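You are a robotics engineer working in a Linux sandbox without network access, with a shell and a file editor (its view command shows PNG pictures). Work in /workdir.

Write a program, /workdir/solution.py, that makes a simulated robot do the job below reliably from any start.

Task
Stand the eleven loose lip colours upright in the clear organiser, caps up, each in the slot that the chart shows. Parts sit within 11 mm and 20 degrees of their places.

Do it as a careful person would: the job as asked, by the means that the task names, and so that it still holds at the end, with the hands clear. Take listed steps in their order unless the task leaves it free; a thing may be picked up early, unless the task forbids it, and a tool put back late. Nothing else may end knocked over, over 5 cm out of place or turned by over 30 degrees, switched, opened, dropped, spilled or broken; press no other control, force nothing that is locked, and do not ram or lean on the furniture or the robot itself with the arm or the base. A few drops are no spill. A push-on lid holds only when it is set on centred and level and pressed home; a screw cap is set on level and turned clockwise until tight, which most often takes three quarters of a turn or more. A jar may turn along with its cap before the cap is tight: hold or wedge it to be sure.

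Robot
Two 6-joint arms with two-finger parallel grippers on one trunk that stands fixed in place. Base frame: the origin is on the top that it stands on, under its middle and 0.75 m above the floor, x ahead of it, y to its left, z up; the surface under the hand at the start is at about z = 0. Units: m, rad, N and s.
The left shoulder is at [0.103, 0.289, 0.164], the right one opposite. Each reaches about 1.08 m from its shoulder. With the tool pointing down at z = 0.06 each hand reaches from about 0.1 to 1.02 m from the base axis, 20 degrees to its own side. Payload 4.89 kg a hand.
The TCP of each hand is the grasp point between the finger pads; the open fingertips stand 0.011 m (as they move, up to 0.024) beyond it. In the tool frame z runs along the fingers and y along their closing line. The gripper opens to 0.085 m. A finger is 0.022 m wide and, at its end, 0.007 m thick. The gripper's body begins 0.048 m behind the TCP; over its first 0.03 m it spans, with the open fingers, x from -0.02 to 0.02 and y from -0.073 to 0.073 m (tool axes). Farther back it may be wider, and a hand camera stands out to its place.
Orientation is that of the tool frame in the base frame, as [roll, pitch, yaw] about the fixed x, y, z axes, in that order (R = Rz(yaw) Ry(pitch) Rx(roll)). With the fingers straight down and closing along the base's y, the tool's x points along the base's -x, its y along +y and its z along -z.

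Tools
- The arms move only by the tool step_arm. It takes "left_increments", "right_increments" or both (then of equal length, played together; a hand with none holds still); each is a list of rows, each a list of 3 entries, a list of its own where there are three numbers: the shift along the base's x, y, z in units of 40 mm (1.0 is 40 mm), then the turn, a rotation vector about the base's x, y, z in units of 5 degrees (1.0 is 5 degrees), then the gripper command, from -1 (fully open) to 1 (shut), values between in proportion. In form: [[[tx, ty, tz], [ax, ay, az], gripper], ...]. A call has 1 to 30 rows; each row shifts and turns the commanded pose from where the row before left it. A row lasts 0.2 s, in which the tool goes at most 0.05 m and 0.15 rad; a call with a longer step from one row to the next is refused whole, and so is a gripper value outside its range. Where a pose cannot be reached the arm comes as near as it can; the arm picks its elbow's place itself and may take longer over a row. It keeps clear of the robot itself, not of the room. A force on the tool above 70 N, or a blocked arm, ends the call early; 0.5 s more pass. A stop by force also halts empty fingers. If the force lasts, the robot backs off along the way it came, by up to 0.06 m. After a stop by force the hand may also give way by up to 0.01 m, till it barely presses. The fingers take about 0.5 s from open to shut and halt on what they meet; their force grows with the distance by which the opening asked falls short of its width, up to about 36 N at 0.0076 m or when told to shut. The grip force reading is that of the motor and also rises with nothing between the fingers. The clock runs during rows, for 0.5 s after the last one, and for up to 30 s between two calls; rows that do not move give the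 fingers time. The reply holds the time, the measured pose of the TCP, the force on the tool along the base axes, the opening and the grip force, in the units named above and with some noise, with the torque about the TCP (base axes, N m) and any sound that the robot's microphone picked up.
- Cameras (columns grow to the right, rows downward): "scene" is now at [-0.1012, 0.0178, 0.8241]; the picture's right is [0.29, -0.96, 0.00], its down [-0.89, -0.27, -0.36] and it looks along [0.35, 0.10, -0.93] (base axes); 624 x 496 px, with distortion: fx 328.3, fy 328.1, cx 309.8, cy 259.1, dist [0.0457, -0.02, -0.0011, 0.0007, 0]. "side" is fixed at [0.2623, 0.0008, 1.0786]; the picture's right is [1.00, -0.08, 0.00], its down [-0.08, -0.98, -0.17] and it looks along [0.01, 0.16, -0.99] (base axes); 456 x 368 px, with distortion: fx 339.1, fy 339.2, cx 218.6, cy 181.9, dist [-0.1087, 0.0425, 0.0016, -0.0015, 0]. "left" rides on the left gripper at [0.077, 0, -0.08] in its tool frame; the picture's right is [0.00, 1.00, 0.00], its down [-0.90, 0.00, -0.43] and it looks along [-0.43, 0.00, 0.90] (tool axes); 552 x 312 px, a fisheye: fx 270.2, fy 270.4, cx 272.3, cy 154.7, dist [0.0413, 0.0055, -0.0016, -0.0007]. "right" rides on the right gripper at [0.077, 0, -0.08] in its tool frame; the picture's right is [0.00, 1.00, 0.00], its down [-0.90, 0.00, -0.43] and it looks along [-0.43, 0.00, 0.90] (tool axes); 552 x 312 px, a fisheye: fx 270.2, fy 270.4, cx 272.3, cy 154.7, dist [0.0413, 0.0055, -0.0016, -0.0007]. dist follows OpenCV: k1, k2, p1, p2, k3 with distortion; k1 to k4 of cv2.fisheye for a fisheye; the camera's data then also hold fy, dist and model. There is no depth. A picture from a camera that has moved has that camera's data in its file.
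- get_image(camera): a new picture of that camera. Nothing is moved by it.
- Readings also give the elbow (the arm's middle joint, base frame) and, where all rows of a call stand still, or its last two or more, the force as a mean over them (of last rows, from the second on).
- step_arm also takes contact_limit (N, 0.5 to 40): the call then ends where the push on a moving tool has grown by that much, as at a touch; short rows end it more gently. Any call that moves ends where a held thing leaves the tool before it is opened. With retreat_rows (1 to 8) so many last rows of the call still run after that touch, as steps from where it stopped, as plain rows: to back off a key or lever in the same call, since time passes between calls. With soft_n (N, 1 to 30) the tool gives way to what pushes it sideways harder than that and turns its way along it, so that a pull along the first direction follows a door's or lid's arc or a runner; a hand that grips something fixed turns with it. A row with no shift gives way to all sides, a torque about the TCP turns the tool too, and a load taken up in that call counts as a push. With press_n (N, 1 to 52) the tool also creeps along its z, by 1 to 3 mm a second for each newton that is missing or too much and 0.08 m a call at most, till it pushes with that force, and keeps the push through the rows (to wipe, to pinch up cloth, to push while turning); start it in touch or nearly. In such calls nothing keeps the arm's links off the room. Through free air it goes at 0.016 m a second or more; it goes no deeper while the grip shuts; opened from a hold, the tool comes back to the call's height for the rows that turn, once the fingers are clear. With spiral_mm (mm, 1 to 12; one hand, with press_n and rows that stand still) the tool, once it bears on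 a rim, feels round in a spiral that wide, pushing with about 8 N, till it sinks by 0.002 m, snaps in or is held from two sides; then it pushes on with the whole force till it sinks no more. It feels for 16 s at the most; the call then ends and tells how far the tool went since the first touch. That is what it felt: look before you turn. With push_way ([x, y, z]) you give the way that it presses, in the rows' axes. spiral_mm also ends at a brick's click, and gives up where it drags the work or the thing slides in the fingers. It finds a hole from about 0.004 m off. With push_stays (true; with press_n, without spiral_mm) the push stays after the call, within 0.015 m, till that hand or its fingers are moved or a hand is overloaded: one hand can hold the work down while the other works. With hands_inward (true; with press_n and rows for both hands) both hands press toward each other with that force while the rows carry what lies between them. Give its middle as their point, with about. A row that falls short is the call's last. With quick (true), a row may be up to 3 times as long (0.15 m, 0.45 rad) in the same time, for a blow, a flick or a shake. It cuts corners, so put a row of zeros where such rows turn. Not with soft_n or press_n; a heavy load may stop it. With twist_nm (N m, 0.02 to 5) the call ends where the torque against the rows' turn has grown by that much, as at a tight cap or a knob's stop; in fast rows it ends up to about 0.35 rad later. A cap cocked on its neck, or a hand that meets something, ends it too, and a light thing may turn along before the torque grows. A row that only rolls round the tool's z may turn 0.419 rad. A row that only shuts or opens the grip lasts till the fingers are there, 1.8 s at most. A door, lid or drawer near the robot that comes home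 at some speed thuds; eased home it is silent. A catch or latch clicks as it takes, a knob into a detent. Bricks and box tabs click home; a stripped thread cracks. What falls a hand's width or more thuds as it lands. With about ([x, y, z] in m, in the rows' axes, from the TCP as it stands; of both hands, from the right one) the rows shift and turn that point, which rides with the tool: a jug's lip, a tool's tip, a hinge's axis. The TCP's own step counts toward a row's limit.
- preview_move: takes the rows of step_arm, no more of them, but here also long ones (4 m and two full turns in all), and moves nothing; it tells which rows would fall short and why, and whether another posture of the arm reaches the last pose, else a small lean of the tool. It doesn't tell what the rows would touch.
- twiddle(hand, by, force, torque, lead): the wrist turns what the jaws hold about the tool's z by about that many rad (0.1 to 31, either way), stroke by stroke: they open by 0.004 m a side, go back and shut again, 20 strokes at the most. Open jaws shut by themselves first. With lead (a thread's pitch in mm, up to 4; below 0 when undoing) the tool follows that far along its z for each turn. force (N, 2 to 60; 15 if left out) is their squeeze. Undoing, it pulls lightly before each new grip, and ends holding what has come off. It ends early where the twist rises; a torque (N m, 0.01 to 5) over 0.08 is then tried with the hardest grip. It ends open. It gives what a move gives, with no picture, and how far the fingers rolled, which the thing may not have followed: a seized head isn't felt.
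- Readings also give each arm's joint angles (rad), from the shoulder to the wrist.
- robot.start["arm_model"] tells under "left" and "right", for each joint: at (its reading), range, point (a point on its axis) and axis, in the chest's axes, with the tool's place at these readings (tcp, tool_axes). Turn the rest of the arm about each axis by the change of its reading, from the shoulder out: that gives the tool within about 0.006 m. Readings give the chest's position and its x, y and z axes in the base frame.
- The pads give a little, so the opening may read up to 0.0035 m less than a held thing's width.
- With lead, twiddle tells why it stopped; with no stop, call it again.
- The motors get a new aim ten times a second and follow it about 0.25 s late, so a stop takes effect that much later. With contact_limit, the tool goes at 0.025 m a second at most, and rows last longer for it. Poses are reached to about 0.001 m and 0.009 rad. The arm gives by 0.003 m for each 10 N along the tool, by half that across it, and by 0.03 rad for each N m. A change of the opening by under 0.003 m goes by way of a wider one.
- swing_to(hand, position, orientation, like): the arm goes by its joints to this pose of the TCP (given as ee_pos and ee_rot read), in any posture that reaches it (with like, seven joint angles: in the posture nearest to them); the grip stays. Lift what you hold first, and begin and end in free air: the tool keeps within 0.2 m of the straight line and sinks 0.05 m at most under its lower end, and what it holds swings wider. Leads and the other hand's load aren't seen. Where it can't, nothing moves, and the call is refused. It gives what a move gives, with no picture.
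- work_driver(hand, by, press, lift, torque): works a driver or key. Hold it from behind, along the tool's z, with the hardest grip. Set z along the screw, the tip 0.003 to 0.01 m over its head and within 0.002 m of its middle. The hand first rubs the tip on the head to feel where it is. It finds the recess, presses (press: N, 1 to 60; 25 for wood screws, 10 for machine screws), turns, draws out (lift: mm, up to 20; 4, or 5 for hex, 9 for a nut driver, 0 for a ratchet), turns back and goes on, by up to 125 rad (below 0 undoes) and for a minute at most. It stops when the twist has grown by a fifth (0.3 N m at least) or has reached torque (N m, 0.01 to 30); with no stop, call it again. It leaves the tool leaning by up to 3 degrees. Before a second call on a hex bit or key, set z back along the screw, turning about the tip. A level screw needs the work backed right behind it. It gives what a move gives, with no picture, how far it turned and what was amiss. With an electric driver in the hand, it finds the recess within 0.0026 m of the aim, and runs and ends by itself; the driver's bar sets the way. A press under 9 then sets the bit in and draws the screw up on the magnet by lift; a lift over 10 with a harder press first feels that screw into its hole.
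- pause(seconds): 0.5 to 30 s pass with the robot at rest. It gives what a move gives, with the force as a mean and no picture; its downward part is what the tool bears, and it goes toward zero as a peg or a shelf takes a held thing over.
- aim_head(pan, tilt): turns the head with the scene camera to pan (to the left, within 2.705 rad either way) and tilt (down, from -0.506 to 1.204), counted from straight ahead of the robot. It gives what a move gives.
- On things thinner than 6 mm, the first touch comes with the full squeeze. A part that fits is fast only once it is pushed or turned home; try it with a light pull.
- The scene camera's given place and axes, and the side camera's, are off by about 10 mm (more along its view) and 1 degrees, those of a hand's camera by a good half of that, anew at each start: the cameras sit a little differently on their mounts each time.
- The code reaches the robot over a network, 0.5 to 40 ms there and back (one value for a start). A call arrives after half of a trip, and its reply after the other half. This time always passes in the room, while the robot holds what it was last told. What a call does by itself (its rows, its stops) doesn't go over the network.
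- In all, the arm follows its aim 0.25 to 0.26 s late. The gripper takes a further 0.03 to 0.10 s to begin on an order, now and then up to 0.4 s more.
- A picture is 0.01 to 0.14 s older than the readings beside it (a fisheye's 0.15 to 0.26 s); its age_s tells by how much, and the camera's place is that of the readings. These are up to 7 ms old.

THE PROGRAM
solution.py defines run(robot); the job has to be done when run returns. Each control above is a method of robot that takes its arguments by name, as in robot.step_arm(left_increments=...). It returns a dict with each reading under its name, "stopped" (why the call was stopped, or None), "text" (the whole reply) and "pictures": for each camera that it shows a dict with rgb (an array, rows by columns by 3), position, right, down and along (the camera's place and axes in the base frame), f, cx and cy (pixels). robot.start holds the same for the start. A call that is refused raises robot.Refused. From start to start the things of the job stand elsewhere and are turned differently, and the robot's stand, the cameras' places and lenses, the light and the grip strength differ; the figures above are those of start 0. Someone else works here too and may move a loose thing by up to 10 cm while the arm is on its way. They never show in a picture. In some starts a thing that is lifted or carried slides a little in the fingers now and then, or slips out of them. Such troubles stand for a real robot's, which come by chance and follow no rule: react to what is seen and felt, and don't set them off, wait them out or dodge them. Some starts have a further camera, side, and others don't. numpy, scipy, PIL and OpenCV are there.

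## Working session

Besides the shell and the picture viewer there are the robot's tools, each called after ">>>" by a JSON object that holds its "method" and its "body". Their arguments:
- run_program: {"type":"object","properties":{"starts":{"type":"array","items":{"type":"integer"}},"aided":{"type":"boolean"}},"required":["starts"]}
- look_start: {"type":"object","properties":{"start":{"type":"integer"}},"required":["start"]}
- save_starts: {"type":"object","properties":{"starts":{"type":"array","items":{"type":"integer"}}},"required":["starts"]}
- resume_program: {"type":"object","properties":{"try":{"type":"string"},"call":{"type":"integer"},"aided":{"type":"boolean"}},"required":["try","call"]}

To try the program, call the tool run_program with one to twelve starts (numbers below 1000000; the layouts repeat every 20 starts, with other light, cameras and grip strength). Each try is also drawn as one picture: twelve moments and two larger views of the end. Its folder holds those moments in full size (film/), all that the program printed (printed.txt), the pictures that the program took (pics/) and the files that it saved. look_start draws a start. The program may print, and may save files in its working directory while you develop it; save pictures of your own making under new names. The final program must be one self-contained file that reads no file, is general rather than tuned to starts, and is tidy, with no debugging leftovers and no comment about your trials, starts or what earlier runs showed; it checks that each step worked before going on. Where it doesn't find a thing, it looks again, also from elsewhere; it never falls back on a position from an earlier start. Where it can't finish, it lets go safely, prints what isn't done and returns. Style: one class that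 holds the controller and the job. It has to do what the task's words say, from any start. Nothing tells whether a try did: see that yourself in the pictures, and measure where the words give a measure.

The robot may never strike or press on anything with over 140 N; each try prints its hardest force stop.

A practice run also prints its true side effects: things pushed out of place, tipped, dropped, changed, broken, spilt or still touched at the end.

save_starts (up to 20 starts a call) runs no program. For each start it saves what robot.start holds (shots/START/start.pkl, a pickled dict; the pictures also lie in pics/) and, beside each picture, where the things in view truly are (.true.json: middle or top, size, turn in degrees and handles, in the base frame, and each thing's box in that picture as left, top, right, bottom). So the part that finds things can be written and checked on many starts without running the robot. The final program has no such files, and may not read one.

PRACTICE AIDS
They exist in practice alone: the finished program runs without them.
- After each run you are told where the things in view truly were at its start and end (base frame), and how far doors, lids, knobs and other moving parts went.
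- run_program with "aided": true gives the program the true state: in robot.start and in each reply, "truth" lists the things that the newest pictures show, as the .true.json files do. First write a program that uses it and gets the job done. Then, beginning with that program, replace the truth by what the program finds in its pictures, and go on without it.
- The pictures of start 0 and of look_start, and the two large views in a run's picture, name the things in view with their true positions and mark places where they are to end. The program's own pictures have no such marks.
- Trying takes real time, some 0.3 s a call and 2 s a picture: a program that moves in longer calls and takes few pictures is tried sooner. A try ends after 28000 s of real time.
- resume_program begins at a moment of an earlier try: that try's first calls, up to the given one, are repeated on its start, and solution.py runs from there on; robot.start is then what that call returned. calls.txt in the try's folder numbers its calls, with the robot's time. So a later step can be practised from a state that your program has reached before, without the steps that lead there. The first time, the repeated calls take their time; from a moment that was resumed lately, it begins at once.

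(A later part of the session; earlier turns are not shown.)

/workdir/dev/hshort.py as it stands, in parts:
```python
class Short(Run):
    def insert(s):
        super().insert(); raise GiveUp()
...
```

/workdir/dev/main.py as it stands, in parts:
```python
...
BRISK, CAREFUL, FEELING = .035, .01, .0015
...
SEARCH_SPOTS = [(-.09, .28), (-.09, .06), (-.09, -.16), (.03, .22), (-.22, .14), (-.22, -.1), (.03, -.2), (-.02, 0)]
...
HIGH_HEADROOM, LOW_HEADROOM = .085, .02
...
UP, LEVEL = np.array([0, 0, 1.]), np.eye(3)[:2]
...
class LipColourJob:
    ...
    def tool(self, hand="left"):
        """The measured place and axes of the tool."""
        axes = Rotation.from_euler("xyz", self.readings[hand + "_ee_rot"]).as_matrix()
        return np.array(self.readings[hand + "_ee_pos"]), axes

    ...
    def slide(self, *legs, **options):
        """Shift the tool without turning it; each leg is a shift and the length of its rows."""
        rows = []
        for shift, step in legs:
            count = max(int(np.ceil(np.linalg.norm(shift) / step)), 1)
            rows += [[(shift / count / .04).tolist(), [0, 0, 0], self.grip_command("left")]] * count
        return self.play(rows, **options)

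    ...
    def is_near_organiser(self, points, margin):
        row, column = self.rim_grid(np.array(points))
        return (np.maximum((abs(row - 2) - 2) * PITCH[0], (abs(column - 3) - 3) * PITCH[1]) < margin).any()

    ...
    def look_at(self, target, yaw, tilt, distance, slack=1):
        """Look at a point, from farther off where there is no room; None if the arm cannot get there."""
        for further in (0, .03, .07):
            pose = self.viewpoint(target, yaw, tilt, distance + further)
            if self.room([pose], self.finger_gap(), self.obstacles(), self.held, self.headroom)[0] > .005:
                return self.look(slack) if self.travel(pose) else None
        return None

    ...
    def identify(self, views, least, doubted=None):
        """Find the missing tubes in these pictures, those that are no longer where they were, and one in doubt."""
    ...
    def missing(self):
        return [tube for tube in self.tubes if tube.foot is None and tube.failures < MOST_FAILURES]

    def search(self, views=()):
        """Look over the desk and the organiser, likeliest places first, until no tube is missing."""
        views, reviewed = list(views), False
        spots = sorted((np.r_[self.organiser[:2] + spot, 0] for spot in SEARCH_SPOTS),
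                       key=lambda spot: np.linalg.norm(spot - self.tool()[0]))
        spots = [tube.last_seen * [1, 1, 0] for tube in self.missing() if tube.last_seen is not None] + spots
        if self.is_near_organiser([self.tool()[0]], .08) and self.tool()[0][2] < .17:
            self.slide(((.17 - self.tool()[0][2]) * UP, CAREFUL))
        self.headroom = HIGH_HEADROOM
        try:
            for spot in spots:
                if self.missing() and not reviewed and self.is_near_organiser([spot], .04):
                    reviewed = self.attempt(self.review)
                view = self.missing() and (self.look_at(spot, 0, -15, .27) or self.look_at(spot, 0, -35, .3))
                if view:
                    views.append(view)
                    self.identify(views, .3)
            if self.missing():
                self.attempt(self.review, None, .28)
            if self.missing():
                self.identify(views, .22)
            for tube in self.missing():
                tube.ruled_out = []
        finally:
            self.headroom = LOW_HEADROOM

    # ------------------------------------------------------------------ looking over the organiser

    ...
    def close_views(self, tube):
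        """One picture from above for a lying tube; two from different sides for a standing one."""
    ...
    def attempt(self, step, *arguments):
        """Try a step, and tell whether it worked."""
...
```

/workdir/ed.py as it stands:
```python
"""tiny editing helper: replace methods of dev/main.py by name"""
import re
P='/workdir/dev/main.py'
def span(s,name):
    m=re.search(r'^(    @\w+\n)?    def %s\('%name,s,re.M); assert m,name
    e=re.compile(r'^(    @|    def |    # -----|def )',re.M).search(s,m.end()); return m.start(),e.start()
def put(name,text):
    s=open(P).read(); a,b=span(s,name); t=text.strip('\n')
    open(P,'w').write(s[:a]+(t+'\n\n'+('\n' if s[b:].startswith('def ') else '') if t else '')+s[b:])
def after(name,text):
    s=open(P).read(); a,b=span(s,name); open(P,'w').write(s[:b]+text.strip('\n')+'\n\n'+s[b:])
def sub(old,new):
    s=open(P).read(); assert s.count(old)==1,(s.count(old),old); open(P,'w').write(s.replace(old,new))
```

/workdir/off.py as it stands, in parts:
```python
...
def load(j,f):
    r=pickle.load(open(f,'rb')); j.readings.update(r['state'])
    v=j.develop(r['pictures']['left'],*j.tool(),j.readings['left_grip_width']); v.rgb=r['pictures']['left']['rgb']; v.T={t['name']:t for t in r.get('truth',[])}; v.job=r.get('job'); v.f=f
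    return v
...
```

```bash
cd /workdir && sed -n 930,1240p dev/main.py
```

```text
    def colour_volume(self, views, band, grid):
        """How well the pictures, taken together, show the tone of a band at each point of a grid."""
        total, count = np.log(.1), 1
        for view in views:
            like = cv2.GaussianBlur(likeness(view.tone, band[3:], view.slack).astype(np.float32), (0, 0), 2.5)
            pixels = self.project(view, grid.reshape(len(grid), -1, 3))
            valid = sample(view.valid, pixels)
            total, count = total + valid * np.log(sample(like, pixels) + .05), count + valid
        return (total / count).reshape(grid.shape[:3])

    def places_by_colour(self, views, tube):
        """Places round the organiser, pointing any way, at which a tube's bands would have their tones."""
        step, corner = .003, np.r_[self.organiser[:2] + [-.1, -.17], 0]
        grid = corner + step * np.moveaxis(np.mgrid[:76, :114, :40], 0, -1)
        volumes = [self.colour_volume(views, band, grid) for band in tube.bands]
        key = volumes[tube.key_band]
        peaks = key == maximum_filter(key, 3)
        peaks = grid[peaks][np.argsort(-key[peaks])[:600]]
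        balls = self.obstacles(but=tube)
        peaks = peaks[(cdist(peaks, balls[:, :3]) > balls[:, 3]).all(1)][:120]
        rise = np.linspace(1, -1, 500)[:, None]
        axes = heading(137.508 * np.arange(500)) * np.sqrt(1 - rise ** 2) + rise * UP
        along = np.arange(tube.bands[tube.key_band, 0] + .003, tube.bands[tube.key_band, 1], .006)
        feet = (peaks[:, None, None] - along[:, None, None] * axes).reshape(-1, 3)
        axes = np.resize(axes, feet.shape)
        scores = -9. * (self.lowest_point(tube, feet, axes) < -.005)
        for volume, (low, high, *_) in zip(volumes, tube.bands):
            spine = feet[:, None] + axes[:, None] * np.linspace(low + .002, high - .002, 6)[:, None]
            shown = map_coordinates(volume, ((spine - corner) / step).T, order=0, cval=-2)
            scores += np.sqrt(high - low) * shown.mean(0)
        best = np.argsort(-scores)[:15000]
        best = best[self.can_rest(tube, feet[best], axes[best], .005)][:3000]
        return feet[best], axes[best]

    def sightings_round_organiser(self, views, tube):
        """The places in, on or beside the organiser where the pictures may show a tube; the best comes first."""
        feet, axes = self.places_by_colour(views, tube)
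        rough = [] if tube.foot is None else [(tube.foot, tube.axis)]
        scores = self.rate(views, tube, feet, axes, .0025)[0] if len(feet) else np.zeros(1)
        while len(rough) < 8 and scores.max() > .03:
            foot, axis = feet[scores.argmax()], axes[scores.argmax()]
            rough.append((foot, axis))
            scores[(np.linalg.norm(feet - foot, axis=1) < .015) & (axes @ axis > .94)] = 0
        filled = [other.slot for other in self.tubes if other.placed and other is not tube]
        floors = np.array([self.slot_floor(slot) for slot in product(range(2), range(6)) if slot not in filled])
        scores = self.rate(views, tube, floors, 0 * floors + UP, .0025)[0]
        rough += [(foot, UP) for foot in [self.slot_floor(tube.slot), *floors[np.argsort(-scores)[:2]]]]
        found = [self.refine_freely(views, tube, *place) for place in rough]
        return sorted((seen for seen in found if self.can_rest(tube, seen.foot[None], seen.axis[None], .004)[0]),
                      key=lambda seen: -seen.score)

    def refine_upright(self, views, tube):
        return self.refine(views, tube, self.slot_floor(tube.slot), UP, LEVEL, steps=(.002, .001))

    def check_standing(self, views, tube):
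        """A tube no longer counts as placed where the pictures plainly show it leaning, or its slot empty."""
        floor = self.slot_floor(tube.slot)
        views = self.unhidden(views, tube, floor)
        upright = self.refine_upright(views, tube)
        axes = np.vstack([unit(UP + slope * heading(np.arange(0, 360, 20))) for slope in (.25, .4, .58)])
        feet = floor + .012 * (UP - axes)
        best = self.rate(views, tube, feet, axes, .002)[0].argmax()
        leaning = self.refine(views, tube, feet[best], axes[best], LEVEL, LEVEL, steps=(.002, .001))
        if leaning.score > max(.36, 1.3 * upright.score) and leaning.shown > .7 and leaning.axis[2] < UPRIGHT:
            tube.foot, tube.axis, tube.placed, tube.last_seen = leaning.foot, leaning.axis, False, floor
        elif upright.score < .15 and upright.shown > 1.5:
            tube.foot, tube.placed, tube.last_seen = None, False, floor

    def settle(self, views, tube, seen):
        """Take a sighting as a tube's place, resting on the desk or a slot's floor if it is close to that.
        Its upper end is taken for the cap."""
        cap_up = seen.axis[2] > 0
        foot, axis = (seen.foot, seen.axis) if cap_up else (seen.foot + tube.length * seen.axis, -seen.axis)
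        row, column = np.floor(self.rim_grid(foot + .012 * axis)).astype(int)
        inside = 0 <= row < 2 and 0 <= column < 6
        over_floor = self.lowest_point(tube, foot, axis) - (SLOT_FLOORS[row] if inside else 0)
        if over_floor < .005:
            foot = foot - over_floor * UP
            if not inside and not .1 < axis[2] < .98:
                place = (foot, axis) if axis[2] > .5 else (seen.foot, unit(seen.axis * [1, 1, 0]))
                seen = self.refine_on_desk(self.unhidden(views, tube, seen.middle), tube, *place)
                foot, axis = seen.foot, seen.axis
        tube.placed = bool(cap_up and (row, column) == tube.slot and over_floor < .008 and axis[2] > UPRIGHT)
        tube.foot, tube.axis = (self.slot_floor(tube.slot), UP) if tube.placed else (foot, axis)
        tube.last_seen = None if tube.placed else seen.middle

    def review(self, doubted=None, least=.36):
        """Look the organiser over from all sides: whether it has shifted, whether its tubes still stand, and
        where in it or round it the missing ones, the stranded ones and one in doubt are."""
        views = [self.look_at(self.on_rim(1.2, 3), *angle, CLUTTER_SLACK) for angle in REVIEW_ANGLES]
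        views = [view for view in views if view]
        if len(views) < 3:
            raise RuntimeError("the organiser cannot be looked over")
        self.follow_organiser(views)
        for tube in self.tubes:
            if tube.placed:
                self.check_standing(views, tube)
        for tube in self.tubes:
            if tube.foot is None or tube is doubted or not (tube.placed or self.is_on_desk(tube)):
                needed = least if tube.foot is None else min(.22 + .05 * tube.failures, least)
                found = [seen for seen in self.sightings_round_organiser(views, tube) if seen.score > needed]
                if found:
                    self.settle(views, tube, max(found, key=lambda seen: seen.score * (1 + .15 * seen.axis[2])))
                else:
                    tube.foot = None

    def close_views(self, tube):
        """One picture from above for a lying tube; two from different sides for a standing one."""
        middle, views, sides = tube.foot + tube.axis * tube.length / 2, [], []
        if tube.axis[2] > .5:
            angles = [(yaw, tilt) for tilt in (45, 15) for yaw in (-40, 40, 0, 80, -80, 115, -125)]
        else:
            angles = [tuple(grip.pose[3:]) for grip in self.cap_grips(tube)[:1] + self.body_grips(tube)[:6]]
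            angles += [(0, -20), (-60, -40), (0, -45), (-120, 0)]
        for yaw, tilt in dict.fromkeys(angles):
            view = self.look_at(middle, yaw, tilt, .19) if all(abs(yaw - side) > 35 for side in sides) else None
            if view:
                views, sides = views + [view], sides + [yaw]
                if len(views) > (tube.axis[2] > .5):
                    break
        return views

    def inspect(self, tube):
        """Measure a tube from close by, following it if it has moved. Tells whether it is sure which end is
        the cap, as it is not for one that has fallen in or by the organiser."""
        beside = self.is_near_organiser(self.balls_of(tube)[:, :3], .08 if tube.axis[2] > .5 else .02)
        if beside and tube.last_seen is not None:
            self.review(tube)
            if tube.foot is None:
                raise RuntimeError(f"the {tube.name} is not where it was")
            return False
        for _ in range(3):
            middle, standing = tube.foot + tube.axis * tube.length / 2, tube.axis[2] > .5
            views = self.close_views(tube)
            if not views:
                raise RuntimeError(f"the {tube.name} cannot be seen from close by")
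            self.identify(views, .3, doubted=tube)
            if tube.foot is None:
                tube.ruled_out.append(middle)
                tube.last_seen = middle
                raise RuntimeError(f"the {tube.name} is not where it was")
            seen = self.refine_on_desk(views, tube, tube.foot, tube.axis)
            if seen.axis[2] < .5:
                turned = self.refine_on_desk(views, tube, seen.foot + tube.length * seen.axis, -seen.axis)
                if turned.score > .7 * seen.score:
                    seen = max(seen, turned, key=lambda place: self.seam_strength(views[0], tube, place))
            tube.foot, tube.axis = seen.foot, seen.axis
            if np.linalg.norm(seen.middle - middle) < .025 and (seen.axis[2] > .5) == standing:
                return True
        raise RuntimeError(f"the {tube.name} does not keep still")

    # ------------------------------------------------------------------ gripping

    @staticmethod
    def cap_hold(tube):
        """A tube in the tool frame, at 45 degrees, with the pads' corners just below its top and past its axis."""
        axis, forward = unit(np.array([-1., 0, -1])), unit(np.array([-1., 0, 1]))
        foot = PAD_CORNER - min(.007, tube.radius - .001) * forward - (tube.length - .008) * axis
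        return SimpleNamespace(tube=tube, foot=foot, axis=axis)

    def body_hold(self, tube, share, tilt, way):
        """A lying tube in the tool frame, held at a share of its length with the fingertips just off the desk,
        or just past its axis where it lies on something else."""
        ahead, _, up = tool_axes(0, tilt)
        depth = tube.radius - .0014 if self.is_on_desk(tube) else .0045
        foot = [PAD_HALF * np.sign(tilt), 0, PAD_TIP] + depth * up - share * tube.length * way * ahead
        return SimpleNamespace(tube=tube, foot=foot, axis=way * ahead)

    @staticmethod
    def pose_for(hold, foot, axis, yaw):
        """The pose at this yaw in which a held tube lies along the axis given."""
        tilt = np.degrees(np.arctan2(-hold.axis[0], -hold.axis[2]) - np.arctan2(axis @ heading(yaw), axis[2]))
        tilt, length = (tilt + 180) % 360 - 180, hold.tube.length
        return np.r_[foot + length * axis - tool_axes(yaw, tilt) @ (hold.foot + length * hold.axis), yaw, tilt]

    def lying_pose(self, hold, foot, axis):
        yaw = bearing(-np.sign(hold.axis[0]) * axis)
        return max((self.pose_for(hold, foot, axis, yaw + turn) for turn in (0, -360)),
                   key=lambda pose: self.reach(pose[None])[0])

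    def best_grips(self, tube, poses, costs):
        """The grips for which the hand has room, the roomiest and cheapest first. The fingers open so far
        that they halve the gap to the next thing."""
        balls = self.obstacles(but=tube)
        retreats = -.035 * tool_axes(poses[:, 3], poses[:, 4])[:, :, 2]
        if abs(tube.axis[2]) < .5:
            retreats[:] = .026 * UP
        room = np.min([self.room(poses + share * np.pad(retreats, ((0, 0), (0, 2))), 2 * tube.radius, balls)
                       for share in (0, .5, 1)], 0)
        order = np.argsort(costs + 3 * np.exp((.005 - room.clip(0)) / .0025))
        return [SimpleNamespace(pose=poses[k], retreat=retreats[k],
                                opening=2 * tube.radius + np.clip(room[k], GRIP_PLAY / 2, GRIP_PLAY))
                for k in order if room[k] > (.0035 if self.is_on_desk(tube) else .0015)]

    @staticmethod
    def points_left(axis):
        """Whether a lying tube points so that the arm can stand it up by its cap."""
        return 30 < bearing(axis) < 125

    def cap_grips(self, tube):
        hold = self.cap_hold(tube)
        if tube.axis[2] > .5:
            yaws = np.arange(-195, 120, 15) + bearing(tube.axis) % 15
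            yaws = yaws[np.abs(heading(yaws + 90) @ tube.axis) < .08]
            poses = np.array([self.pose_for(hold, tube.foot, tube.axis, yaw) for yaw in yaws])
            return self.best_grips(tube, poses, np.abs(yaws + 20) / 100 + np.exp(-self.reach(poses).clip(0) / .02))
        if not self.points_left(tube.axis):
            return []
        return self.best_grips(tube, self.lying_pose(hold, tube.foot, tube.axis)[None], 0)

    def body_grips(self, tube):
        styles = list(product((.5, .35, .65, .2, .8, .08, .92, -.02, 1.02), (0, -20, 20, -40, 40, -54), (-1, 1)))
        poses = np.array([self.lying_pose(self.body_hold(tube, *style), tube.foot, tube.axis) for style in styles])
        costs = [3 * abs(share - .5) + (tilt / 45) ** 2 for share, tilt, _ in styles]
        return self.best_grips(tube, poses,
                               costs + np.abs(poses[:, 3] + 40) / 200 + np.exp(-self.reach(poses).clip(0) / .01))

    def any_grips(self, tube):
        """The grips that will do to take a tube from where it is and lay it down."""
        caps = self.cap_grips(tube)[:4] if tube.axis[2] > .5 else []
        return caps if tube.placed else caps + self.body_grips(tube)

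    def take(self, tube, grips):
        """Take a tube with the first of these grips that the arm can get to; tells whether there was one."""
        for grip in grips[:8]:
            if self.travel(shifted(grip.pose, grip.retreat), then=[grip.pose]):
                break
        else:
            return False
        self.set_opening(grip.opening)
        target = grip.pose[:3]
        if not self.feel(target + .25 * grip.retreat, .005):
            self.feel(target, .003)
        if np.linalg.norm(target - self.tool()[0]) < .003:
            self.set_opening(0)
            if self.has(tube):
                place, axes = self.tool()
                self.held = SimpleNamespace(tube=tube, foot=(tube.foot - place) @ axes * [1, 0, 1],
                                            axis=unit(tube.axis @ axes * [1, 0, 1]))
                tube.placed, tube.last_seen = False, None
                if not self.is_on_desk(tube):
                    self.slide((.04 * UP, .004))
                return True
            self.set_opening(grip.opening)
        self.slide((grip.retreat, CAREFUL))
        raise RuntimeError(f"the fingers did not get hold of the {tube.name}")

    def held_place(self):
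        """The foot and the axis of the held tube in the base frame."""
        place, axes = self.tool()
        return place + axes @ self.held.foot, axes @ self.held.axis

    def let_go(self, play, retreat):
        tube, self.held = self.held.tube, None
        self.set_opening(2 * tube.radius + play)
        self.slide((.5 * retreat, .005), (.5 * retreat, CAREFUL))

    def lay_down(self):
        """Lay the held tube on a free part of the desk other than where it lay; if possible so that its cap
        can be taken, even if it comes to rest a little askew."""
        tube, balls = self.held.tube, self.obstacles()
        middles, turns = zip(*[(np.r_[self.organiser[:2] + spot, tube.radius], turn)
                               for spot, turn in product(STAGES, STAGE_TURNS)])
        axes, opening = heading(turns), 2 * tube.radius + GRIP_PLAY

        def poses(hold, askew=0):
            return [self.lying_pose(hold, middle - tube.length / 2 * axis, axis)
                    for middle, axis in zip(middles, heading(np.add(turns, askew)))]

        lying = poses(self.held)
        here = self.room(lying, opening, balls, self.held)
        then = np.min([self.room(poses(self.cap_hold(tube), askew), opening, balls) for askew in (-7, 0, 7)], 0)
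        then = np.where([self.points_left(axis) for axis in axes], then, -2)
        again = np.linalg.norm(middles - tube.foot - tube.length / 2 * tube.axis, axis=1) < .012
        order = np.argsort(.02 * again - np.minimum(here, .02) - np.minimum(then, .01), kind="stable")
        for k in [k for k in order if here[k] > .004][:8]:
            if self.travel(shifted(lying[k], .03 * UP), then=[lying[k]]):
                break
        else:
            raise RuntimeError(f"there is no place to lay the {tube.name} down")
        if not self.feel(lying[k][:3] + .004 * UP, .004):
            self.slide((-.007 * UP, FEELING), contact_limit=TOUCH_FORCE)
        tube.foot, tube.axis = middles[k] - tube.length / 2 * axes[k], axes[k]
        self.let_go(GRIP_PLAY, .03 * UP)

    def gap(self, tube, balls, shift=0):
        """How far a tube, shifted, is from the nearest of some balls."""
        own = self.balls_of(tube)
        return (cdist(own[:, :3] + shift, balls[:, :3]) - own[:, 3:] - balls[:, 3]).min()

    def roll_clear(self, tube):
        """Roll a lying tube by its body under the shut fingertips, away from what is next to it and the chart."""
        balls, side = self.obstacles(but=tube), np.cross(UP, tube.axis)
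        from_chart = self.chart[0] - (tube.foot + tube.length / 2 * tube.axis)[0]
        way = max((side, -side), key=lambda way: min(self.gap(tube, balls, .016 * way), .03)
                  + min(from_chart - .016 * way[0], .075))
        self.set_opening(0)
        for stroke, tilt, share in product((.016, .011, .007, .004), (0, 12, 22), (.55, .75, .35, .15)):
            for yaw, lean in ((bearing(-way), tilt), (bearing(way), -tilt)):
                yaw = (yaw + 220) % 360 - 220
                down = tool_axes(yaw, lean)[:, 2]
                along = unit(way - down * (way @ down))
                touch = tube.foot + share * (tube.seam - .007) * tube.axis - tube.radius * down
                start = np.r_[touch + (PAD_HALF - .002 - stroke) * along - PAD_TIP * down, yaw, lean]
                path = [shifted(start, shift) for shift in (-.02 * down, 0, stroke * (way + along))]
                if self.room(path, 0, balls).min() > .0015 and self.travel(path[0], then=path[1:]):
                    if self.feel(start[:3] + .006 * down, FEELING):
                        self.slide((stroke * (way + along), .002), press_n=TOUCH_FORCE + 1)
                        tube.foot = tube.foot + stroke * way
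                    self.slide((-.025 * down, .005))
                    return
```

```bash
cd /workdir && sed -n 1240,1517p dev/main.py
```

```text
                    return
        raise RuntimeError(f"the fingers have no room at the {tube.name}")

    def grips_without(self, tube, others):
        """How many grips a tube would have with some others out of the way."""
        tubes, self.tubes = self.tubes, [kept for kept in self.tubes if not any(kept is other for other in others)]
        grips, self.tubes = self.any_grips(tube), tubes
        return len(grips)

    def make_room(self, tube):
        """Lay aside the neighbour that is most in the way, or else roll the tube away from its neighbours.
        Neighbours are taken out of their slots only where that frees a stranded tube."""
        stranded = not self.is_on_desk(tube)
        near = [other for other in self.tubes if other is not tube and other.foot is not None
                and self.gap(tube, self.balls_of(other)) < (.02 if stranded else .012) and self.any_grips(other)]
        if not (stranded and tube.failures < 3 and self.grips_without(tube, near)):
            near = [other for other in near if not other.placed]
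        if near:
            other = max(near, key=lambda other: (min(self.grips_without(tube, [other]), 4), not other.placed,
                                                 -self.gap(tube, self.balls_of(other))))
            if not other.placed:
                self.inspect(other)
            if self.take(other, self.any_grips(other)):
                return self.lay_down()
        if abs(tube.axis[2]) > 1e-6:
            raise RuntimeError(f"the fingers have no room at the {tube.name}")
        self.roll_clear(tube)

    # ------------------------------------------------------------------ filling the slots

    def seats(self, hold):
        return np.array([self.pose_for(hold, self.slot_floor(hold.tube.slot), UP, yaw) for yaw in SEAT_YAWS])

    def seat_room(self, seats, tube, balls):
        """The room that the hand has at each seat, on its way down to it and as it lets go and backs off."""
        back = -tool_axes(seats[:, 3], seats[:, 4])[:, :, 2]
        shifts = [0 * back] + [way * length for way in (back, 0 * back + UP) for length in (.012, .03)]
        poses = np.vstack([seats + np.pad(shift, ((0, 0), (0, 2))) for shift in shifts])
        return self.room(poses, 2 * tube.radius + RELEASE_PLAY, balls).reshape(len(shifts), -1).min(0)

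    def measure_seats(self):
        """For each tube and each yaw of the hand: the room at its seat beside each other tube, and with none."""
        filled = [self.tube_balls(self.slot_floor(tube.slot), UP, tube.radius, tube.length) for tube in self.tubes]
        for tube in self.tubes:
            seats = self.seats(self.cap_hold(tube))
            tube.seat_rooms = np.array([self.seat_room(seats, tube, balls) for balls in filled + [self.fixed_balls()]])
            tube.seat_rooms[-1, self.reach(seats) < .025] = -.01

    @staticmethod
    def room_among(tube, others):
        """The most room that the hand can have at a tube's seat while the tubes with these numbers are placed."""
        return tube.seat_rooms[[*others, -1]].min(0).max()

    def open_seat(self, tube):
        """Where its neighbours leave the hand no room at a tube's seat, lay one aside; tells whether it did."""
        placed = {k for k, other in enumerate(self.tubes) if other.placed}
        if self.room_among(tube, placed) > 0:
            return False
        for k in sorted(placed, key=lambda k: -self.room_among(tube, placed - {k}))[:3]:
            other = self.tubes[k]
            if other.failures < 3 and self.take(other, self.any_grips(other)):
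                other.failures += 1
                self.lay_down()
                return True
        raise RuntimeError(f"the slot of the {tube.name} is closed in")

    def next_tube(self):
        """The first in the order that leaves the fingers most room between the slots, and in which few tubes
        have to be carried past or over others. One that keeps giving trouble waits, unless its slot would get
        closed in."""
        placed = frozenset(k for k, tube in enumerate(self.tubes) if tube.placed)
        waiting = {k for k, tube in enumerate(self.tubes) if not tube.placed and tube.failures < MOST_FAILURES}
        in_the_way = np.zeros((len(self.tubes),) * 2)
        for (k, tube), (i, other) in product(enumerate(self.tubes), repeat=2):
            if tube.foot is not None and other.foot is not None and i != k:
                standing = other.axis[2] > .5
                in_the_way[k, i] = (.1 + .2 * standing) * (other.foot[1] > tube.foot[1] - .15 * standing)

        def cost(k, done):
            room = self.room_among(self.tubes[k], done)
            row, column = self.tubes[k].slot
            behind = any(self.tubes[i].slot == (row - 1, column) for i in done)
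            passed = in_the_way[k, list(waiting - done)].sum()
            return np.exp(-room / .002) + 3 * (room <= 0) + .3 * behind + passed + least(done | {k})

        @lru_cache(maxsize=None)
        def least(done):
            return min((cost(k, done) for k in waiting - done), default=0)

        def rank(k):
            tube = self.tubes[k]
            urgent = tube.foot is None or not self.is_on_desk(tube)
            return cost(k, placed) + tube.stuck * (tube.failures - 1) - urgent * (tube.failures < 3) * 9

        first = min(waiting, key=rank, default=None)
        return None if first is None else self.tubes[first]

    def entries(self):
        """Ways into the held tube's slot, best first: a pose in the open, one over the slot, and the seat."""
        tube, balls = self.held.tube, self.obstacles()
        seats = self.seats(self.held)
        room = self.seat_room(seats, tube, balls)
        rise = self.on_rim(tube.slot[0] + 1, 0)[2] + .005 - SLOT_FLOORS[tube.slot[0]]
        cost = np.exp(-room.clip(-.01) / .003) + .3 * np.exp(-self.reach(seats).clip(0) / .02)
        shifts = np.vstack([.04 * heading([180, 135, -135, 90, -90]), np.arange(1, 8)[:, None] * .015 * UP])
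        for k in [k for k in np.argsort(cost + np.abs(SEAT_YAWS + 20) / 2000) if room[k] > -.001][:8]:
            over = shifted(seats[k], rise * UP)
            for shift in shifts:
                way = self.subdivide([shifted(over, shift), over], .004, 4)
                gaps = self.room(way, 2 * tube.radius, balls, self.held)
                if gaps[0] > .008 and gaps.min() > min(gaps[-1], .004) - .001:
                    yield way[0], over, seats[k], room[k]
                    break

    def tcp_for(self, foot):
        """Where the TCP has to go for the held tube's foot to be at a point."""
        return self.tool()[0] + foot - self.held_place()[0]

    def lower_into_slot(self):
        """Feel the held tube down to its slot's floor; where it meets a wall, try a little to the side."""
        slot = self.held.tube.slot
        floor, front, back = self.slot_floor(slot), self.on_rim(slot[0], 0)[2], self.on_rim(slot[0] + 1, 0)[2]
        aim, sideways = floor * [1, 1, 0], iter((1, -2, 3, -4, 2, 0, 0))
        allowed = max(.0004, (SLOT_WIDTH / 2 - self.held.tube.radius) / 5)
        for _ in range(7):
            for _ in range(4):
                if np.linalg.norm((self.held_place()[0] - aim)[:2]) < allowed:
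                    break
                self.slide((aim + (back + .004) * UP - self.held_place()[0], CAREFUL))
            for height, step in ((back - .003, .002), (front - .003, .002), (floor[2] + .003, .003), (-.006, FEELING)):
                if self.feel(self.tcp_for(aim + height * UP), step):
                    break
            height = self.held_place()[0][2]
            if height < front - .006:
                return
            self.slide(((back + .004 - height) * UP, .005))
            if front + .002 < height < back - .002:
                aim = aim + .0012 * next(sideways) * heading(self.organiser[2] + 90)
            else:
                aim = aim + .0012 * np.sign(front + back - 2 * height) * heading(self.organiser[2])
        raise RuntimeError(f"the {self.held.tube.name} does not go into its slot")

    def go_to_slot(self):
        """Bring the held tube to its slot and look at both; gives the pose over the slot and the room there."""
        for _ in range(3):
            for gate, over, seat, room in self.entries():
                if self.travel(gate, then=[over, seat]):
                    break
            else:
                break
            view = self.look(slack=CLUTTER_SLACK)
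            self.check_hold(view)
            if not self.follow_organiser([view]):
                return over, room
        raise RuntimeError(f"there is no way to the slot of the {self.held.tube.name}")

    def insert(self):
        tube = self.held.tube
        over, room = self.go_to_slot()
        self.move([over], CAREFUL)
        self.lower_into_slot()
        tube.foot, tube.axis, tube.placed = self.slot_floor(tube.slot), UP, True
        self.let_go(RELEASE_PLAY + 2 * np.clip(room - .002, 0, .004), -.05 * self.tool()[1][:, 2])
        self.check_slot(self.look(slack=CLUTTER_SLACK), tube)

    def check_hold(self, view):
        """A tube that has slid in the fingers has to be taken anew, unless it has given trouble before."""
        tube, (foot, axis) = self.held.tube, self.held_place()
        slides = np.arange(-14, 15)[:, None] * .001
        scores = self.rate([view], tube, foot - slides * axis, 0 * slides + axis)[0]
        if scores.max() > 1.12 * scores[np.abs(slides[:, 0]) < .0035].max():
            self.held.foot = self.held.foot - slides[scores.argmax()] * self.held.axis
            if tube.failures < 2:
                raise RuntimeError(f"the {tube.name} has slid in the fingers")

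    def check_slot(self, view, tube):
        """Look more closely at a tube that is not seen standing where it was let go."""
        seen = self.refine_upright(self.unhidden([view], tube, tube.foot), tube)
        if seen.shown > .25 and seen.score < .15:
            self.review()

    # ------------------------------------------------------------------ the job

    def clear_the_view(self):
        """Draw both hands back from the desk and swing the right arm round behind the robot."""
        for hand in ("right", "left"):
            path = [np.array([.36, self.pose(hand)[1], .4, 0, 0])]
            if hand == "right":
                path += list(np.array([[.36, -.42, .36, 0, 0], [.27, -.68, .33, -30, 0], [.06, -.75, .3, -60, 0],
                                       [-.15, -.71, .3, -90, 0], [-.38, -.7, .3, -90, 0]]))
            self.move(path, hand=hand)

    def take_stock(self, back):
        """Find the organiser, read the chart and find the loose tubes, from nearer or farther back."""
        views, self.organiser, self.headroom = [], None, HIGH_HEADROOM
        for y in (.17, -.03, -.23):
            self.move([np.array([.28 + back, y, .23 + 2 * back, 0, -12])])
            views.append(self.look())
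        views.append(self.locate_organiser(views))
        self.read_chart()
        views += filter(None, [self.look_at(np.r_[self.organiser[:2] + SEARCH_SPOTS[3], 0], 0, -5, .3)])
        self.identify(views, .25)
        self.measure_seats()
        self.search(views)

    def is_slot_blocked(self, tube):
        shaft = self.tube_balls(self.slot_floor(tube.slot), UP, tube.radius - .001, .15)
        return any(self.gap(other, shaft) < 0 for other in self.tubes
                   if other is not tube and other.foot is not None and not other.placed)

    def put_away(self, tube):
        """Take a tube by its cap and stand it in its slot, after whatever it needs to lie ready for that.
        It goes no further where a tube has been taken out of the organiser, as that changes the order."""
        if tube.foot is None:
            self.search()
        for _ in range(8):
            if tube.foot is None:
                raise RuntimeError(f"the {tube.name} was not found")
            self.opening["left"] = 2 * tube.radius + GRIP_PLAY
            ready = not tube.placed and self.inspect(tube)
            if tube.placed or ready and self.open_seat(tube):
                return
            if ready and self.is_slot_blocked(tube):
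                raise RuntimeError(f"the slot of the {tube.name} is blocked")
            if ready and self.take(tube, self.cap_grips(tube)):
                return self.insert()
            if not self.take(tube, self.body_grips(tube) if ready else self.any_grips(tube)):
                self.make_room(tube)
                continue
            self.lay_down()
            if not ready:
                return
        raise RuntimeError(f"the {tube.name} cannot be got ready")

    def attempt(self, step, *arguments):
        """Try a step, and tell whether it worked."""
        try:
            step(*arguments)
        except (RuntimeError, ValueError, self.robot.Refused) as trouble:
            print("Trouble:", trouble)
            return False
        return True

    def set_down_anywhere(self):
        """Lower the held tube until it meets the desk left of the organiser, and let go."""
        self.slide((max(.2 - self.tool()[0][2], 0) * UP, CAREFUL))
        self.slide((np.r_[self.organiser[:2] + STAGES[-1], self.tool()[0][2]] - self.tool()[0], BRISK))
        self.feel(self.tool()[0] * [1, 1, 0], .005)
        tube = self.held.tube
        tube.foot, tube.last_seen = None, self.held_place()[0]
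        self.let_go(GRIP_PLAY, .04 * UP)

    def free_the_hand(self):
        for step in (self.lay_down, self.lay_down, self.set_down_anywhere):
            if self.held:
                self.attempt(step)

    def withdraw(self):
        if self.organiser is None or not self.travel(np.r_[self.organiser[:2] + [-.05, .1], .3, 0, 0]):
            self.slide((max(.25 - self.tool()[0][2], 0) * UP, CAREFUL))

    def run(self):
        self.attempt(self.clear_the_view)
        if any(self.attempt(self.take_stock, back) for back in (0, .03, .06)):
            for _ in range(3):
                while tube := self.next_tube():
                    tube.stuck = not self.attempt(self.put_away, tube)
                    tube.failures += tube.stuck
                    self.free_the_hand()
                if self.attempt(self.review) and not self.next_tube():
                    break
        self.attempt(self.withdraw)
        left_over = ", ".join(tube.name for tube in self.tubes if not tube.placed)
        print(f"Not standing in their slots: {left_over}." if left_over else "All eleven stand in their slots.")


def run(robot):
    LipColourJob(robot).run()
```

```bash
cd /workdir && cat > tmp/e7.py <<'EOF'
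import sys; sys.path.insert(0,'/workdir')
from ed import *
after('missing','''
    def confirm_faint(self, views):
        """Take faint sightings of missing tubes only where they hold from close by."""
        faint = self.missing()
        if faint:
            self.identify(views, .15)
        for tube in faint:
            if tube.foot is not None:
                self.identify(self.close_views(tube) or views, .3, doubted=tube)
''')
put('search','''
    def search(self, views=()):
        """Look over the desk and the organiser, likeliest places first, until no tube is missing."""
        views, lost = list(views), [tube.last_seen * [1, 1, 0] for tube in self.missing() if tube.last_seen is not None]
        spots = sorted((np.r_[self.organiser[:2] + spot, 0] for spot in SEARCH_SPOTS),
                       key=lambda spot: np.linalg.norm(spot - self.tool()[0]))
        if self.is_near_organiser([self.tool()[0]], .08) and self.tool()[0][2] < .17:
            self.slide(((.17 - self.tool()[0][2]) * UP, CAREFUL))
        self.headroom, review_due = HIGH_HEADROOM, bool(lost)
        try:
            for spot in lost + spots:
                if self.missing() and review_due and self.is_near_organiser([spot], .04):
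                    review_due = not self.attempt(self.review)
                view = self.missing() and (self.look_at(spot, 0, -15, .27) or self.look_at(spot, 0, -35, .3))
                if view:
                    views.append(view)
                    self.identify(views, .3)
            self.confirm_faint(views)
            if self.missing():
                self.attempt(self.review, None, .28)
            if self.missing():
                self.identify(views, .22)
            for tube in self.missing():
                tube.ruled_out = []
        finally:
            self.headroom = LOW_HEADROOM
''')
sub('''        views += filter(None, [self.look_at(np.r_[self.organiser[:2] + SEARCH_SPOTS[3], 0], 0, -5, .3)])
        self.identify(views, .25)
''','''        for spot, tilt, distance in ((SEARCH_SPOTS[3], -5, .3), (SEARCH_SPOTS[1], -15, .27)):
            views += filter(None, [self.look_at(np.r_[self.organiser[:2] + spot, 0], 0, tilt, distance)])
        self.identify(views, .25)
        self.confirm_faint(views)
''')
EOF
python tmp/e7.py && python -m py_compile dev/main.py && awk 'length>120' dev/main.py; cat dev/hbase.py dev/hrun.py dev/hshort.py; cat tmp/ds.py; ls runs
```

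```text
# ======================= DEBUG HARNESS =======================
import pickle, time
TRUE={'red and white lipstick':('red and white lipstick',30),'black lipstick':('black lipstick',28),'yellow gloss':('yellow lip gloss',58),'pale pink gloss':('blush pink lip gloss',60),'lilac gloss':('lilac lip gloss',72),'grey gloss':('grey lip gloss',44),'rose gloss':('rose lip gloss',70),'mauve gloss':('spare mauve lip gloss',73),'coral gloss':('coral lip gloss',69),'nude gloss':('slim nude lip gloss',84),'cherry gloss':('spare cherry lip gloss',73)}
def true_rod(T,name):
    n,bl=TRUE[name]; t=T.get(n)
    if t is None: return None
    w=T.get(n+' wand') or T.get(n+' cap'); c=np.array(t['centre']); tl=np.radians(t['tilt'])
    if abs(t['tilt']-90)<=1.5:
        u=heading(t['yaw']-90.)
        if w is not None: d=unit((np.array(w['centre'])-c)*[1,1,0]); u=u if u@d>.99 else d
    elif t['tilt']<=1: u=UP
    elif w is not None:
        d=unit(np.array(w['centre'])-c); u=unit(d*[1,1,0])*np.sin(tl)+UP*np.cos(tl)
    else: u=heading(t['yaw']-90.)*np.sin(tl)+UP*np.cos(tl)
    return c-u*bl/2e3,u
class Spy:
    def __init__(s,robot): s.r=robot; s.start=robot.start; s.Refused=robot.Refused; s.T={}; s.fresh={}; s.last=None; s.log=open('log.txt','w',buffering=1); s.np=0; s.n=0
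    def __getattr__(s,k):
        f=getattr(s.r,k)
        def g(**a):
            r=f(**a); s.last=r; s.n+=1
            if k=='get_image':
                s.fresh={t['name']:t for t in r.get('truth',[])}; s.T.update(s.fresh)
            if k=='preview_move':
                s.np+=1
                if 'short' in r['text']: print('   preview',r['text'][:150],file=s.log)
            elif r.get('stopped') or 'heard' in r['text'] or 'short by' in r['text']: print('   stop',s.n,r['left_ee_pos'],r['left_contact_force'],(r.get('stopped') or '')[:110],[l for l in r['text'].split('\n') if 'heard' in l or 'short by' in l],file=s.log)
            return r
        return g
class Debug(LipColourJob):
    def __init__(s,robot):
        super().__init__(Spy(robot)); s.n=0; s.tag='x'; s.t0=time.time()
    def say(s,*a): print('%4d %6.1f %4.0f'%(s.robot.n,s.readings['clock'],time.time()-s.t0),*a,file=s.robot.log)
    def look(s,slack=1):
        v=super().look(slack); s.n+=1; import sys
        who=next(n for n in (sys._getframe(i).f_code.co_name for i in (1,2,3)) if n not in('look_at','<listcomp>'))
        r=dict(s.robot.last); r['state']={k:x for k,x in s.readings.items() if k not in('pictures','text','truth','arm_model')}
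        r['job']=dict(mount=s.mount,organiser=s.organiser,chart=s.chart,tint=s.desk_tint,tubes={t.name:(t.foot,t.axis,t.placed,t.slot) for t in s.tubes},held=s.held and (s.held.tube.name,s.held.foot,s.held.axis))
        pickle.dump(r,open(f'{s.n:03d}_{s.tag}_{who}.pkl','wb')); s.say('look',s.n,who,np.round(s.pose(),3).tolist()); return v
    def fit_rim(s,views,first):
        r=super().fit_rim(views,first); first and s.say('organiser %.2f'%r[0],np.round(r[1],4),np.round(r[2][:3]*1e3,1),np.round(np.degrees(r[2][3:]),2)); return r
    def find_chart(s,view):
        r=super().find_chart(view); s.say('chart %.2f'%r[0],np.round(r[1],4),s.robot.T.get('lip colour chart',{}).get('centre')); return r
import traceback
class GiveUp(Exception): pass
def err(job,tube,foot=None,axis=None):
    x=job.robot.fresh.get(TRUE[tube.name][0])
    if x is None: return 'no truth'
    if foot is None: foot,axis=tube.foot,tube.axis
    c=np.array(x['centre']); s='true %s t%d'%(np.round((c-np.r_[job.organiser[:2],0])*1e3).astype(int).tolist(),x['tilt'])
    if foot is None: return 'missing; '+s
    return s+' err %s'%np.round((foot+axis*TRUE[tube.name][1]/2e3-c)*1e3,1).tolist()
class Run(Debug):
    nrev=0; troubles=0; MOST=12
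    def inspect(s,tube):
        s.tag=tube.name.split()[0]
        try: return super().inspect(tube)
        finally: s.say('inspect',tube.name,None if tube.foot is None else (np.round(tube.foot,3),np.round(tube.axis,2)),err(s,tube))
    def take(s,tube,poses):
        s.say('take',tube.name,len(poses)); r=super().take(tube,poses)
        s.say('  took',r,np.round(s.pose(),3).tolist(),'w %.4f'%s.readings['left_grip_width']); return r
    def lay_down(s):
        super().lay_down(); s.say('  laid',np.round(s.pose(),3).tolist())
    def lower_into_slot(s):
        try: super().lower_into_slot()
        finally:
            if s.held:
                f,a=s.held_place(); s.say('  lowered',np.round(s.pose(),3).tolist(),'foot off',np.round((f-s.slot_floor(s.held.tube.slot))*1e3,1),'axis',np.round(a,3),'F',s.readings['left_contact_force'])
    def check_hold(s,*a):
        s.say('  hold',err(s,s.held.tube,*s.held_place())); return super().check_hold(*a)
    def check_slot(s,view,tube):
        s.say('  placed',tube.name,err(s,tube)); return super().check_slot(view,tube)
    def follow_organiser(s,views):
        o=s.organiser; r=super().follow_organiser(views)
        if r: s.say('ORGANISER',np.round(s.organiser-o,4))
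        return r
    def measure_seats(s):
        super().measure_seats()
        for t in s.tubes:
            tr=true_rod(s.robot.T,t.name); s.say('   ',t.name,t.slot,None if t.foot is None or tr is None else np.round((t.foot-tr[0])*1e3,1))
    def search(s,*a):
        if s.missing(): s.say('search',[t.name for t in s.missing()]); s.tag='search'
        m=s.missing(); super().search(*a); s.robot.fresh=s.robot.T
        for t in m: s.say('  found',t.name,'PLACED' if t.placed else '',err(s,t))
    def review(s,doubted=None,*a):
        s.nrev+=1; tag,s.tag=s.tag,'rev%02d'%s.nrev; s.say('review',s.nrev,doubted and doubted.name,*a)
        was={t.name:(t.placed,t.foot is None) for t in s.tubes}
        try: return super().review(doubted,*a)
        finally:
            s.tag=tag; s.robot.fresh=s.robot.T
            for t in s.tubes:
                x=s.robot.T.get(TRUE[t.name][0]); P,M=was[t.name]
                if M or t is doubted or P!=t.placed or (not t.placed and t.foot is not None and not s.is_on_desk(t)) or (t.placed and x and x['tilt']>8):
                    s.say('  REV',t.name,'PLACED' if t.placed else 'lost' if t.foot is None else 'desk' if s.is_on_desk(t) else 'off',err(s,t))
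    def route(s,goal,then=()):
        r=super().route(goal,then)
        if not r: s.say('   no route',np.round(goal,3).tolist())
        return r
    def make_room(s,tube):
        s.say('MAKE ROOM',tube.name); super().make_room(tube)
    def roll_clear(s,tube):
        s.say('ROLL',tube.name,np.round(tube.foot,3),np.round(tube.axis,2)); super().roll_clear(tube); s.say('  rolled',np.round(tube.foot,3),np.round(s.pose(),3).tolist())
    def put_away(s,tube):
        pickle.dump({k:v for k,v in s.__dict__.items() if k not in('robot','readings')},open('state_%d.pk'%s.robot.n,'wb'))
        super().put_away(tube)
    def attempt(s,step,*a):
        def logged():
            try: step(*a)
            except Exception as e:
                s.say('TROUBLE',e if isinstance(e,(RuntimeError,GiveUp)) else traceback.format_exc()); s.troubles+=1
                if s.troubles>s.MOST: raise GiveUp()
                raise
        return super().attempt(logged)
def finish(j):
    import io,contextlib
    out=io.StringIO()
    try:
        with contextlib.redirect_stdout(out): j.run()
    except Exception: j.say(traceback.format_exc()); print(traceback.format_exc()[-300:])
    print(out.getvalue().strip().split('\n')[-1]); j.say('end; previews',j.robot.np); print('troubles',j.troubles,'clock',j.readings['clock'],'real',round(time.time()-j.t0))
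def run(robot): finish(Run(robot))
class Short(Run):
    def insert(s):
        super().insert(); raise GiveUp()
def run(robot): finish(Short(robot))
"""dataset of the stock views of every start that was run"""
import sys; sys.path.insert(0,'/workdir')
from off import *
from PIL import Image
CAMAX=None
def pic(f):
    p=json.load(open(f[:-3]+'json')); p['rgb']=np.array(Image.open(f).convert('RGB')); return p
P0=START['pictures']['left']
j0=job(); R0=j0.tool()[1].T@np.array([P0[k] for k in('right','down','along')]).T
def tool_of(p):
    A=Rotation.from_matrix(np.array([p[k] for k in('right','down','along')]).T@R0.T).as_matrix()
    return np.array(p['position'])-A@CAMERA,A
def runs():
    out={}
    for d in sorted(glob.glob('/workdir/runs/0[2-9]*_start*')):
        if int(d.split('/')[-1][:3])<21: continue
        fs=sorted(glob.glob(d+'/pics/*_left.png'))[1:]
        if len(fs)>=9: out[int(d.split('start')[1])]=fs
    return out
def truth(n):
    T={}
    for f in glob.glob(f'/workdir/shots/{n%20}/pics/*.true.json'):
        x=json.load(open(f)); x=x if isinstance(x,list) else x.get('things',x)
        for t in x: T[t['name']]=t
    return T
def views(j,fs,opening=.085):
    vs=[]
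    for f in fs:
        p=pic(f); v=j.develop(p,*tool_of(p),opening); v.rgb=p['rgb']; v.f=f; vs.append(v)
    return vs
def blur(rgb):
    g=rgb.astype(np.float32).mean(2)
    def slope(s):
        b=cv2.GaussianBlur(g,(0,0),s); return np.hypot(cv2.Sobel(b,-1,1,0,ksize=1),cv2.Sobel(b,-1,0,1,ksize=1))
    fine,coarse=cv2.dilate(slope(.5),np.ones((3,3))),slope(2)
    m=coarse>np.percentile(coarse,99.5)
    return np.median(fine[m]/coarse[m])
def noise(rgb):
    g=rgb.astype(np.float32).mean(2); return np.median(np.abs(g-cv2.GaussianBlur(g,(0,0),1.5))[:150]/(g[:150]+8))
002_start4
003_start0
004_start0
005_start0
006_start0
007_start0
008_start0
009_start0
010_start1
010_start14
010_start5
011_start0
012_start10
012_start11
012_start12
012_start13
012_start15
012_start2
012_start3
012_start4
012_start6
012_start7
012_start8
012_start9
013_start0
014_start16
014_start17
015_start22
015_start23
015_start24
015_start26
015_start27
015_start28
015_start29
015_start30
016_start0
016_start1
017_start1
018_start1
019_start1
020_start1
020_start12
020_start16
021_start0
021_start11
021_start2
021_start3
021_start4
021_start5
021_start6
021_start7
021_start8
021_start9
022_start0
022_start10
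022_start12
022_start13
022_start14
022_start15
022_start17
022_start18
023_start19
023_start21
023_start25
023_start31
023_start32
023_start33
023_start34
023_start35
024_start33
025_start100
025_start101
025_start102
025_start103
025_start104
025_start105
025_start106
025_start107
025_start108
025_start109
025_start110
025_start111
026_start19
026_start33
026_start36
026_start37
026_start38
026_start39
027_start33
027_start37
027_start40
027_start42
027_start44
027_start46
028_start112
028_start113
028_start114
028_start115
028_start116
028_start117
028_start118
028_start119
028_start120
028_start121
028_start122
028_start123
029_start114
```

```bash
cd /workdir && cat off.py | head -40; python - <<'EOF'
import pickle
d=pickle.load(open('/workdir/tmp/cal3.pk','rb')) if __import__('os').path.exists('/workdir/tmp/cal3.pk') else pickle.load(open('/workdir/cal3.pk','rb'))
print(type(d),len(d)); k=list(d)[0]; print(k,d[k])
EOF
ls -t tmp/*.py | head -12
```

```text
import sys,pickle,glob,time,re
import os
src=open(os.environ.get('SRC','/workdir/dev/main.py')).read()
hb=open('/workdir/dev/hbase.py').read()
exec(src); exec(hb[:hb.index('class Spy')])
NS=SimpleNamespace
START=pickle.load(open('/workdir/shots/0/start.pkl','rb'))
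def job(cls=None):
    return (cls or LipColourJob)(NS(start=START))
def load(j,f):
    r=pickle.load(open(f,'rb')); j.readings.update(r['state'])
    v=j.develop(r['pictures']['left'],*j.tool(),j.readings['left_grip_width']); v.rgb=r['pictures']['left']['rgb']; v.T={t['name']:t for t in r.get('truth',[])}; v.job=r.get('job'); v.f=f
    return v
def files(d,pat=''): return sorted(glob.glob(f'{d}/*{pat}*.pkl'))
GOOD=sorted(glob.glob('/workdir/runs/014_*')+glob.glob('/workdir/runs/015_*'))
CAL=pickle.load(open('/workdir/tmp/cal2.pk','rb'))
def ready(d,cls=None):
    j=job(cls); d=d if d.startswith('/') else '/workdir/'+d
    if d in CAL: j.organiser,j.mount,j.desk_tint=CAL[d]
    return j
import json
SLOTS=dict(zip(TUBES,[(0,5),(0,0),(0,2),(0,1),(1,5),(1,4),(1,3),(1,2),(1,1),(1,0),(0,4)]))
def layout(n,cls=None):
    T={}
    for f in glob.glob(f'/workdir/shots/{n}/pics/*.true.json'):
        x=json.load(open(f)); x=x if isinstance(x,list) else x.get('things',x)
        for t in x: T[t['name']]=t
    j=job(cls); j.T=T; j.headroom=LOW_HEADROOM
    for t in j.tubes:
        r=true_rod(T,t.name); t.slot=SLOTS[t.name]
        if r: t.foot,t.axis=r
    return j
def truth_job(n,cls=None):
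    j=layout(n,cls); m=np.mean([t.foot+t.axis*t.length/2 for t in j.tubes if t.axis[2]<.5],0)
    j.m=m; return j
    
def truth_job(n,cls=None):
    j=layout(n,cls); m=np.mean([t.foot+t.axis*t.length/2 for t in j.tubes if t.axis[2]<.5],0)
    o=np.array([.3363,-.0653])+.05*np.round((m[:2]-[.234,.017])/.05)
    j.organiser=np.r_[o,.5,0]; j.chart=np.r_[o+[.125,.184],0,0]; return j
<class 'dict'> 57
0 (array([ 0.33621721, -0.06515413,  0.22773726,  0.        ]), array([ 0.00083992, -0.00335202,  0.00123575, -0.00275574, -0.00442127,
        0.00411914]), np.float32(0.54101455), np.float64(0.9348958333333334), np.float32(0.9989771))
tmp/e7.py
tmp/i7.py
tmp/i6.py
tmp/i5.py
tmp/i4.py
tmp/i3.py
tmp/i2.py
tmp/ds.py
tmp/i1.py
tmp/fin.py
tmp/nat.py
tmp/s34.py
```

```bash
cd /workdir && cat tmp/i7.py; cat tmp/i6.py | head -40
```

```text
from ds import *
C=pickle.load(open('tmp/cal3.pk','rb')); R=runs()
np.set_printoptions(linewidth=200,precision=3,suppress=True)
vs=[]
for n in (5,25,34,42,35,114):
    j=job(); j.organiser,j.mount=C[n][:2]; fs=R[n]
    v=views(j,fs[:8])[7]; sc,found=j.find_chart(v)
    print(n,sc,found,j.organiser,truth(n).get('lip colour chart',{}).get('centre'),truth(n).get('lip colour chart',{}).get('yaw'),[round(j.chart_slots(v,found+np.r_[c*CHART_CELL*heading(found[2]+90),0])[0],2) for c in (-2,-1,0,1,2)])
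    x,y,yaw,rise=found; rising = heading(yaw) * np.cos(np.radians(CHART_LEAN)) + UP * np.sin(np.radians(CHART_LEAN))
    across, heights = np.meshgrid([-.018, -.015, -.002, 0, .002, .015, .018], CHART_HEIGHTS)
    v.marks=[(j.project(v,[x, y, rise] + (CHART_ROWS[row][0] + heights)[..., None] * rising+ ((2.5 - column) * CHART_CELL + across)[..., None] * heading(yaw + 90)).reshape(-1,2),(0,255,0)) for row,column in product(range(2),range(6))]
    v.label=str(n); v.crop=[100,0,440,260]; vs.append(v)
show(vs,'tmp/i7.png',3,1.5,mask=True)
from ds import *
C=pickle.load(open('tmp/cal3.pk','rb')); R=runs()
X=pickle.load(open('tmp/i5.pk','rb'))
print([(x[0],round(x[2],2),R[x[0]][0].split('/')[3]) for x in X if x[2]>.16])
n=123; j=job(); j.organiser,j.mount=C[n][:2]; fs=R[n]; T=truth(n)
al=views(j,fs[:9]); far=[j.unobstructed(v) for v in al[:4]+al[8:9]]
t=j.tubes[1]
for s in j.sightings(far,t)[:4]:
    print(round(s.score,2),round(s.shown,2),np.round(s.foot,3),np.round(s.axis,2),[np.round(np.ravel(j.match(v,t,s.foot[None],s.axis[None],.001)),2).tolist() for v in far])
bad=[x[0] for x in X if x[2]>.3]
vs=far[:3]+far[4:]
for b in bad:
    v=views(j,R[b][7:8])[0]; v.label=str(b); vs.append(v)
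show(vs,'tmp/i6.png',2,1.2)
```

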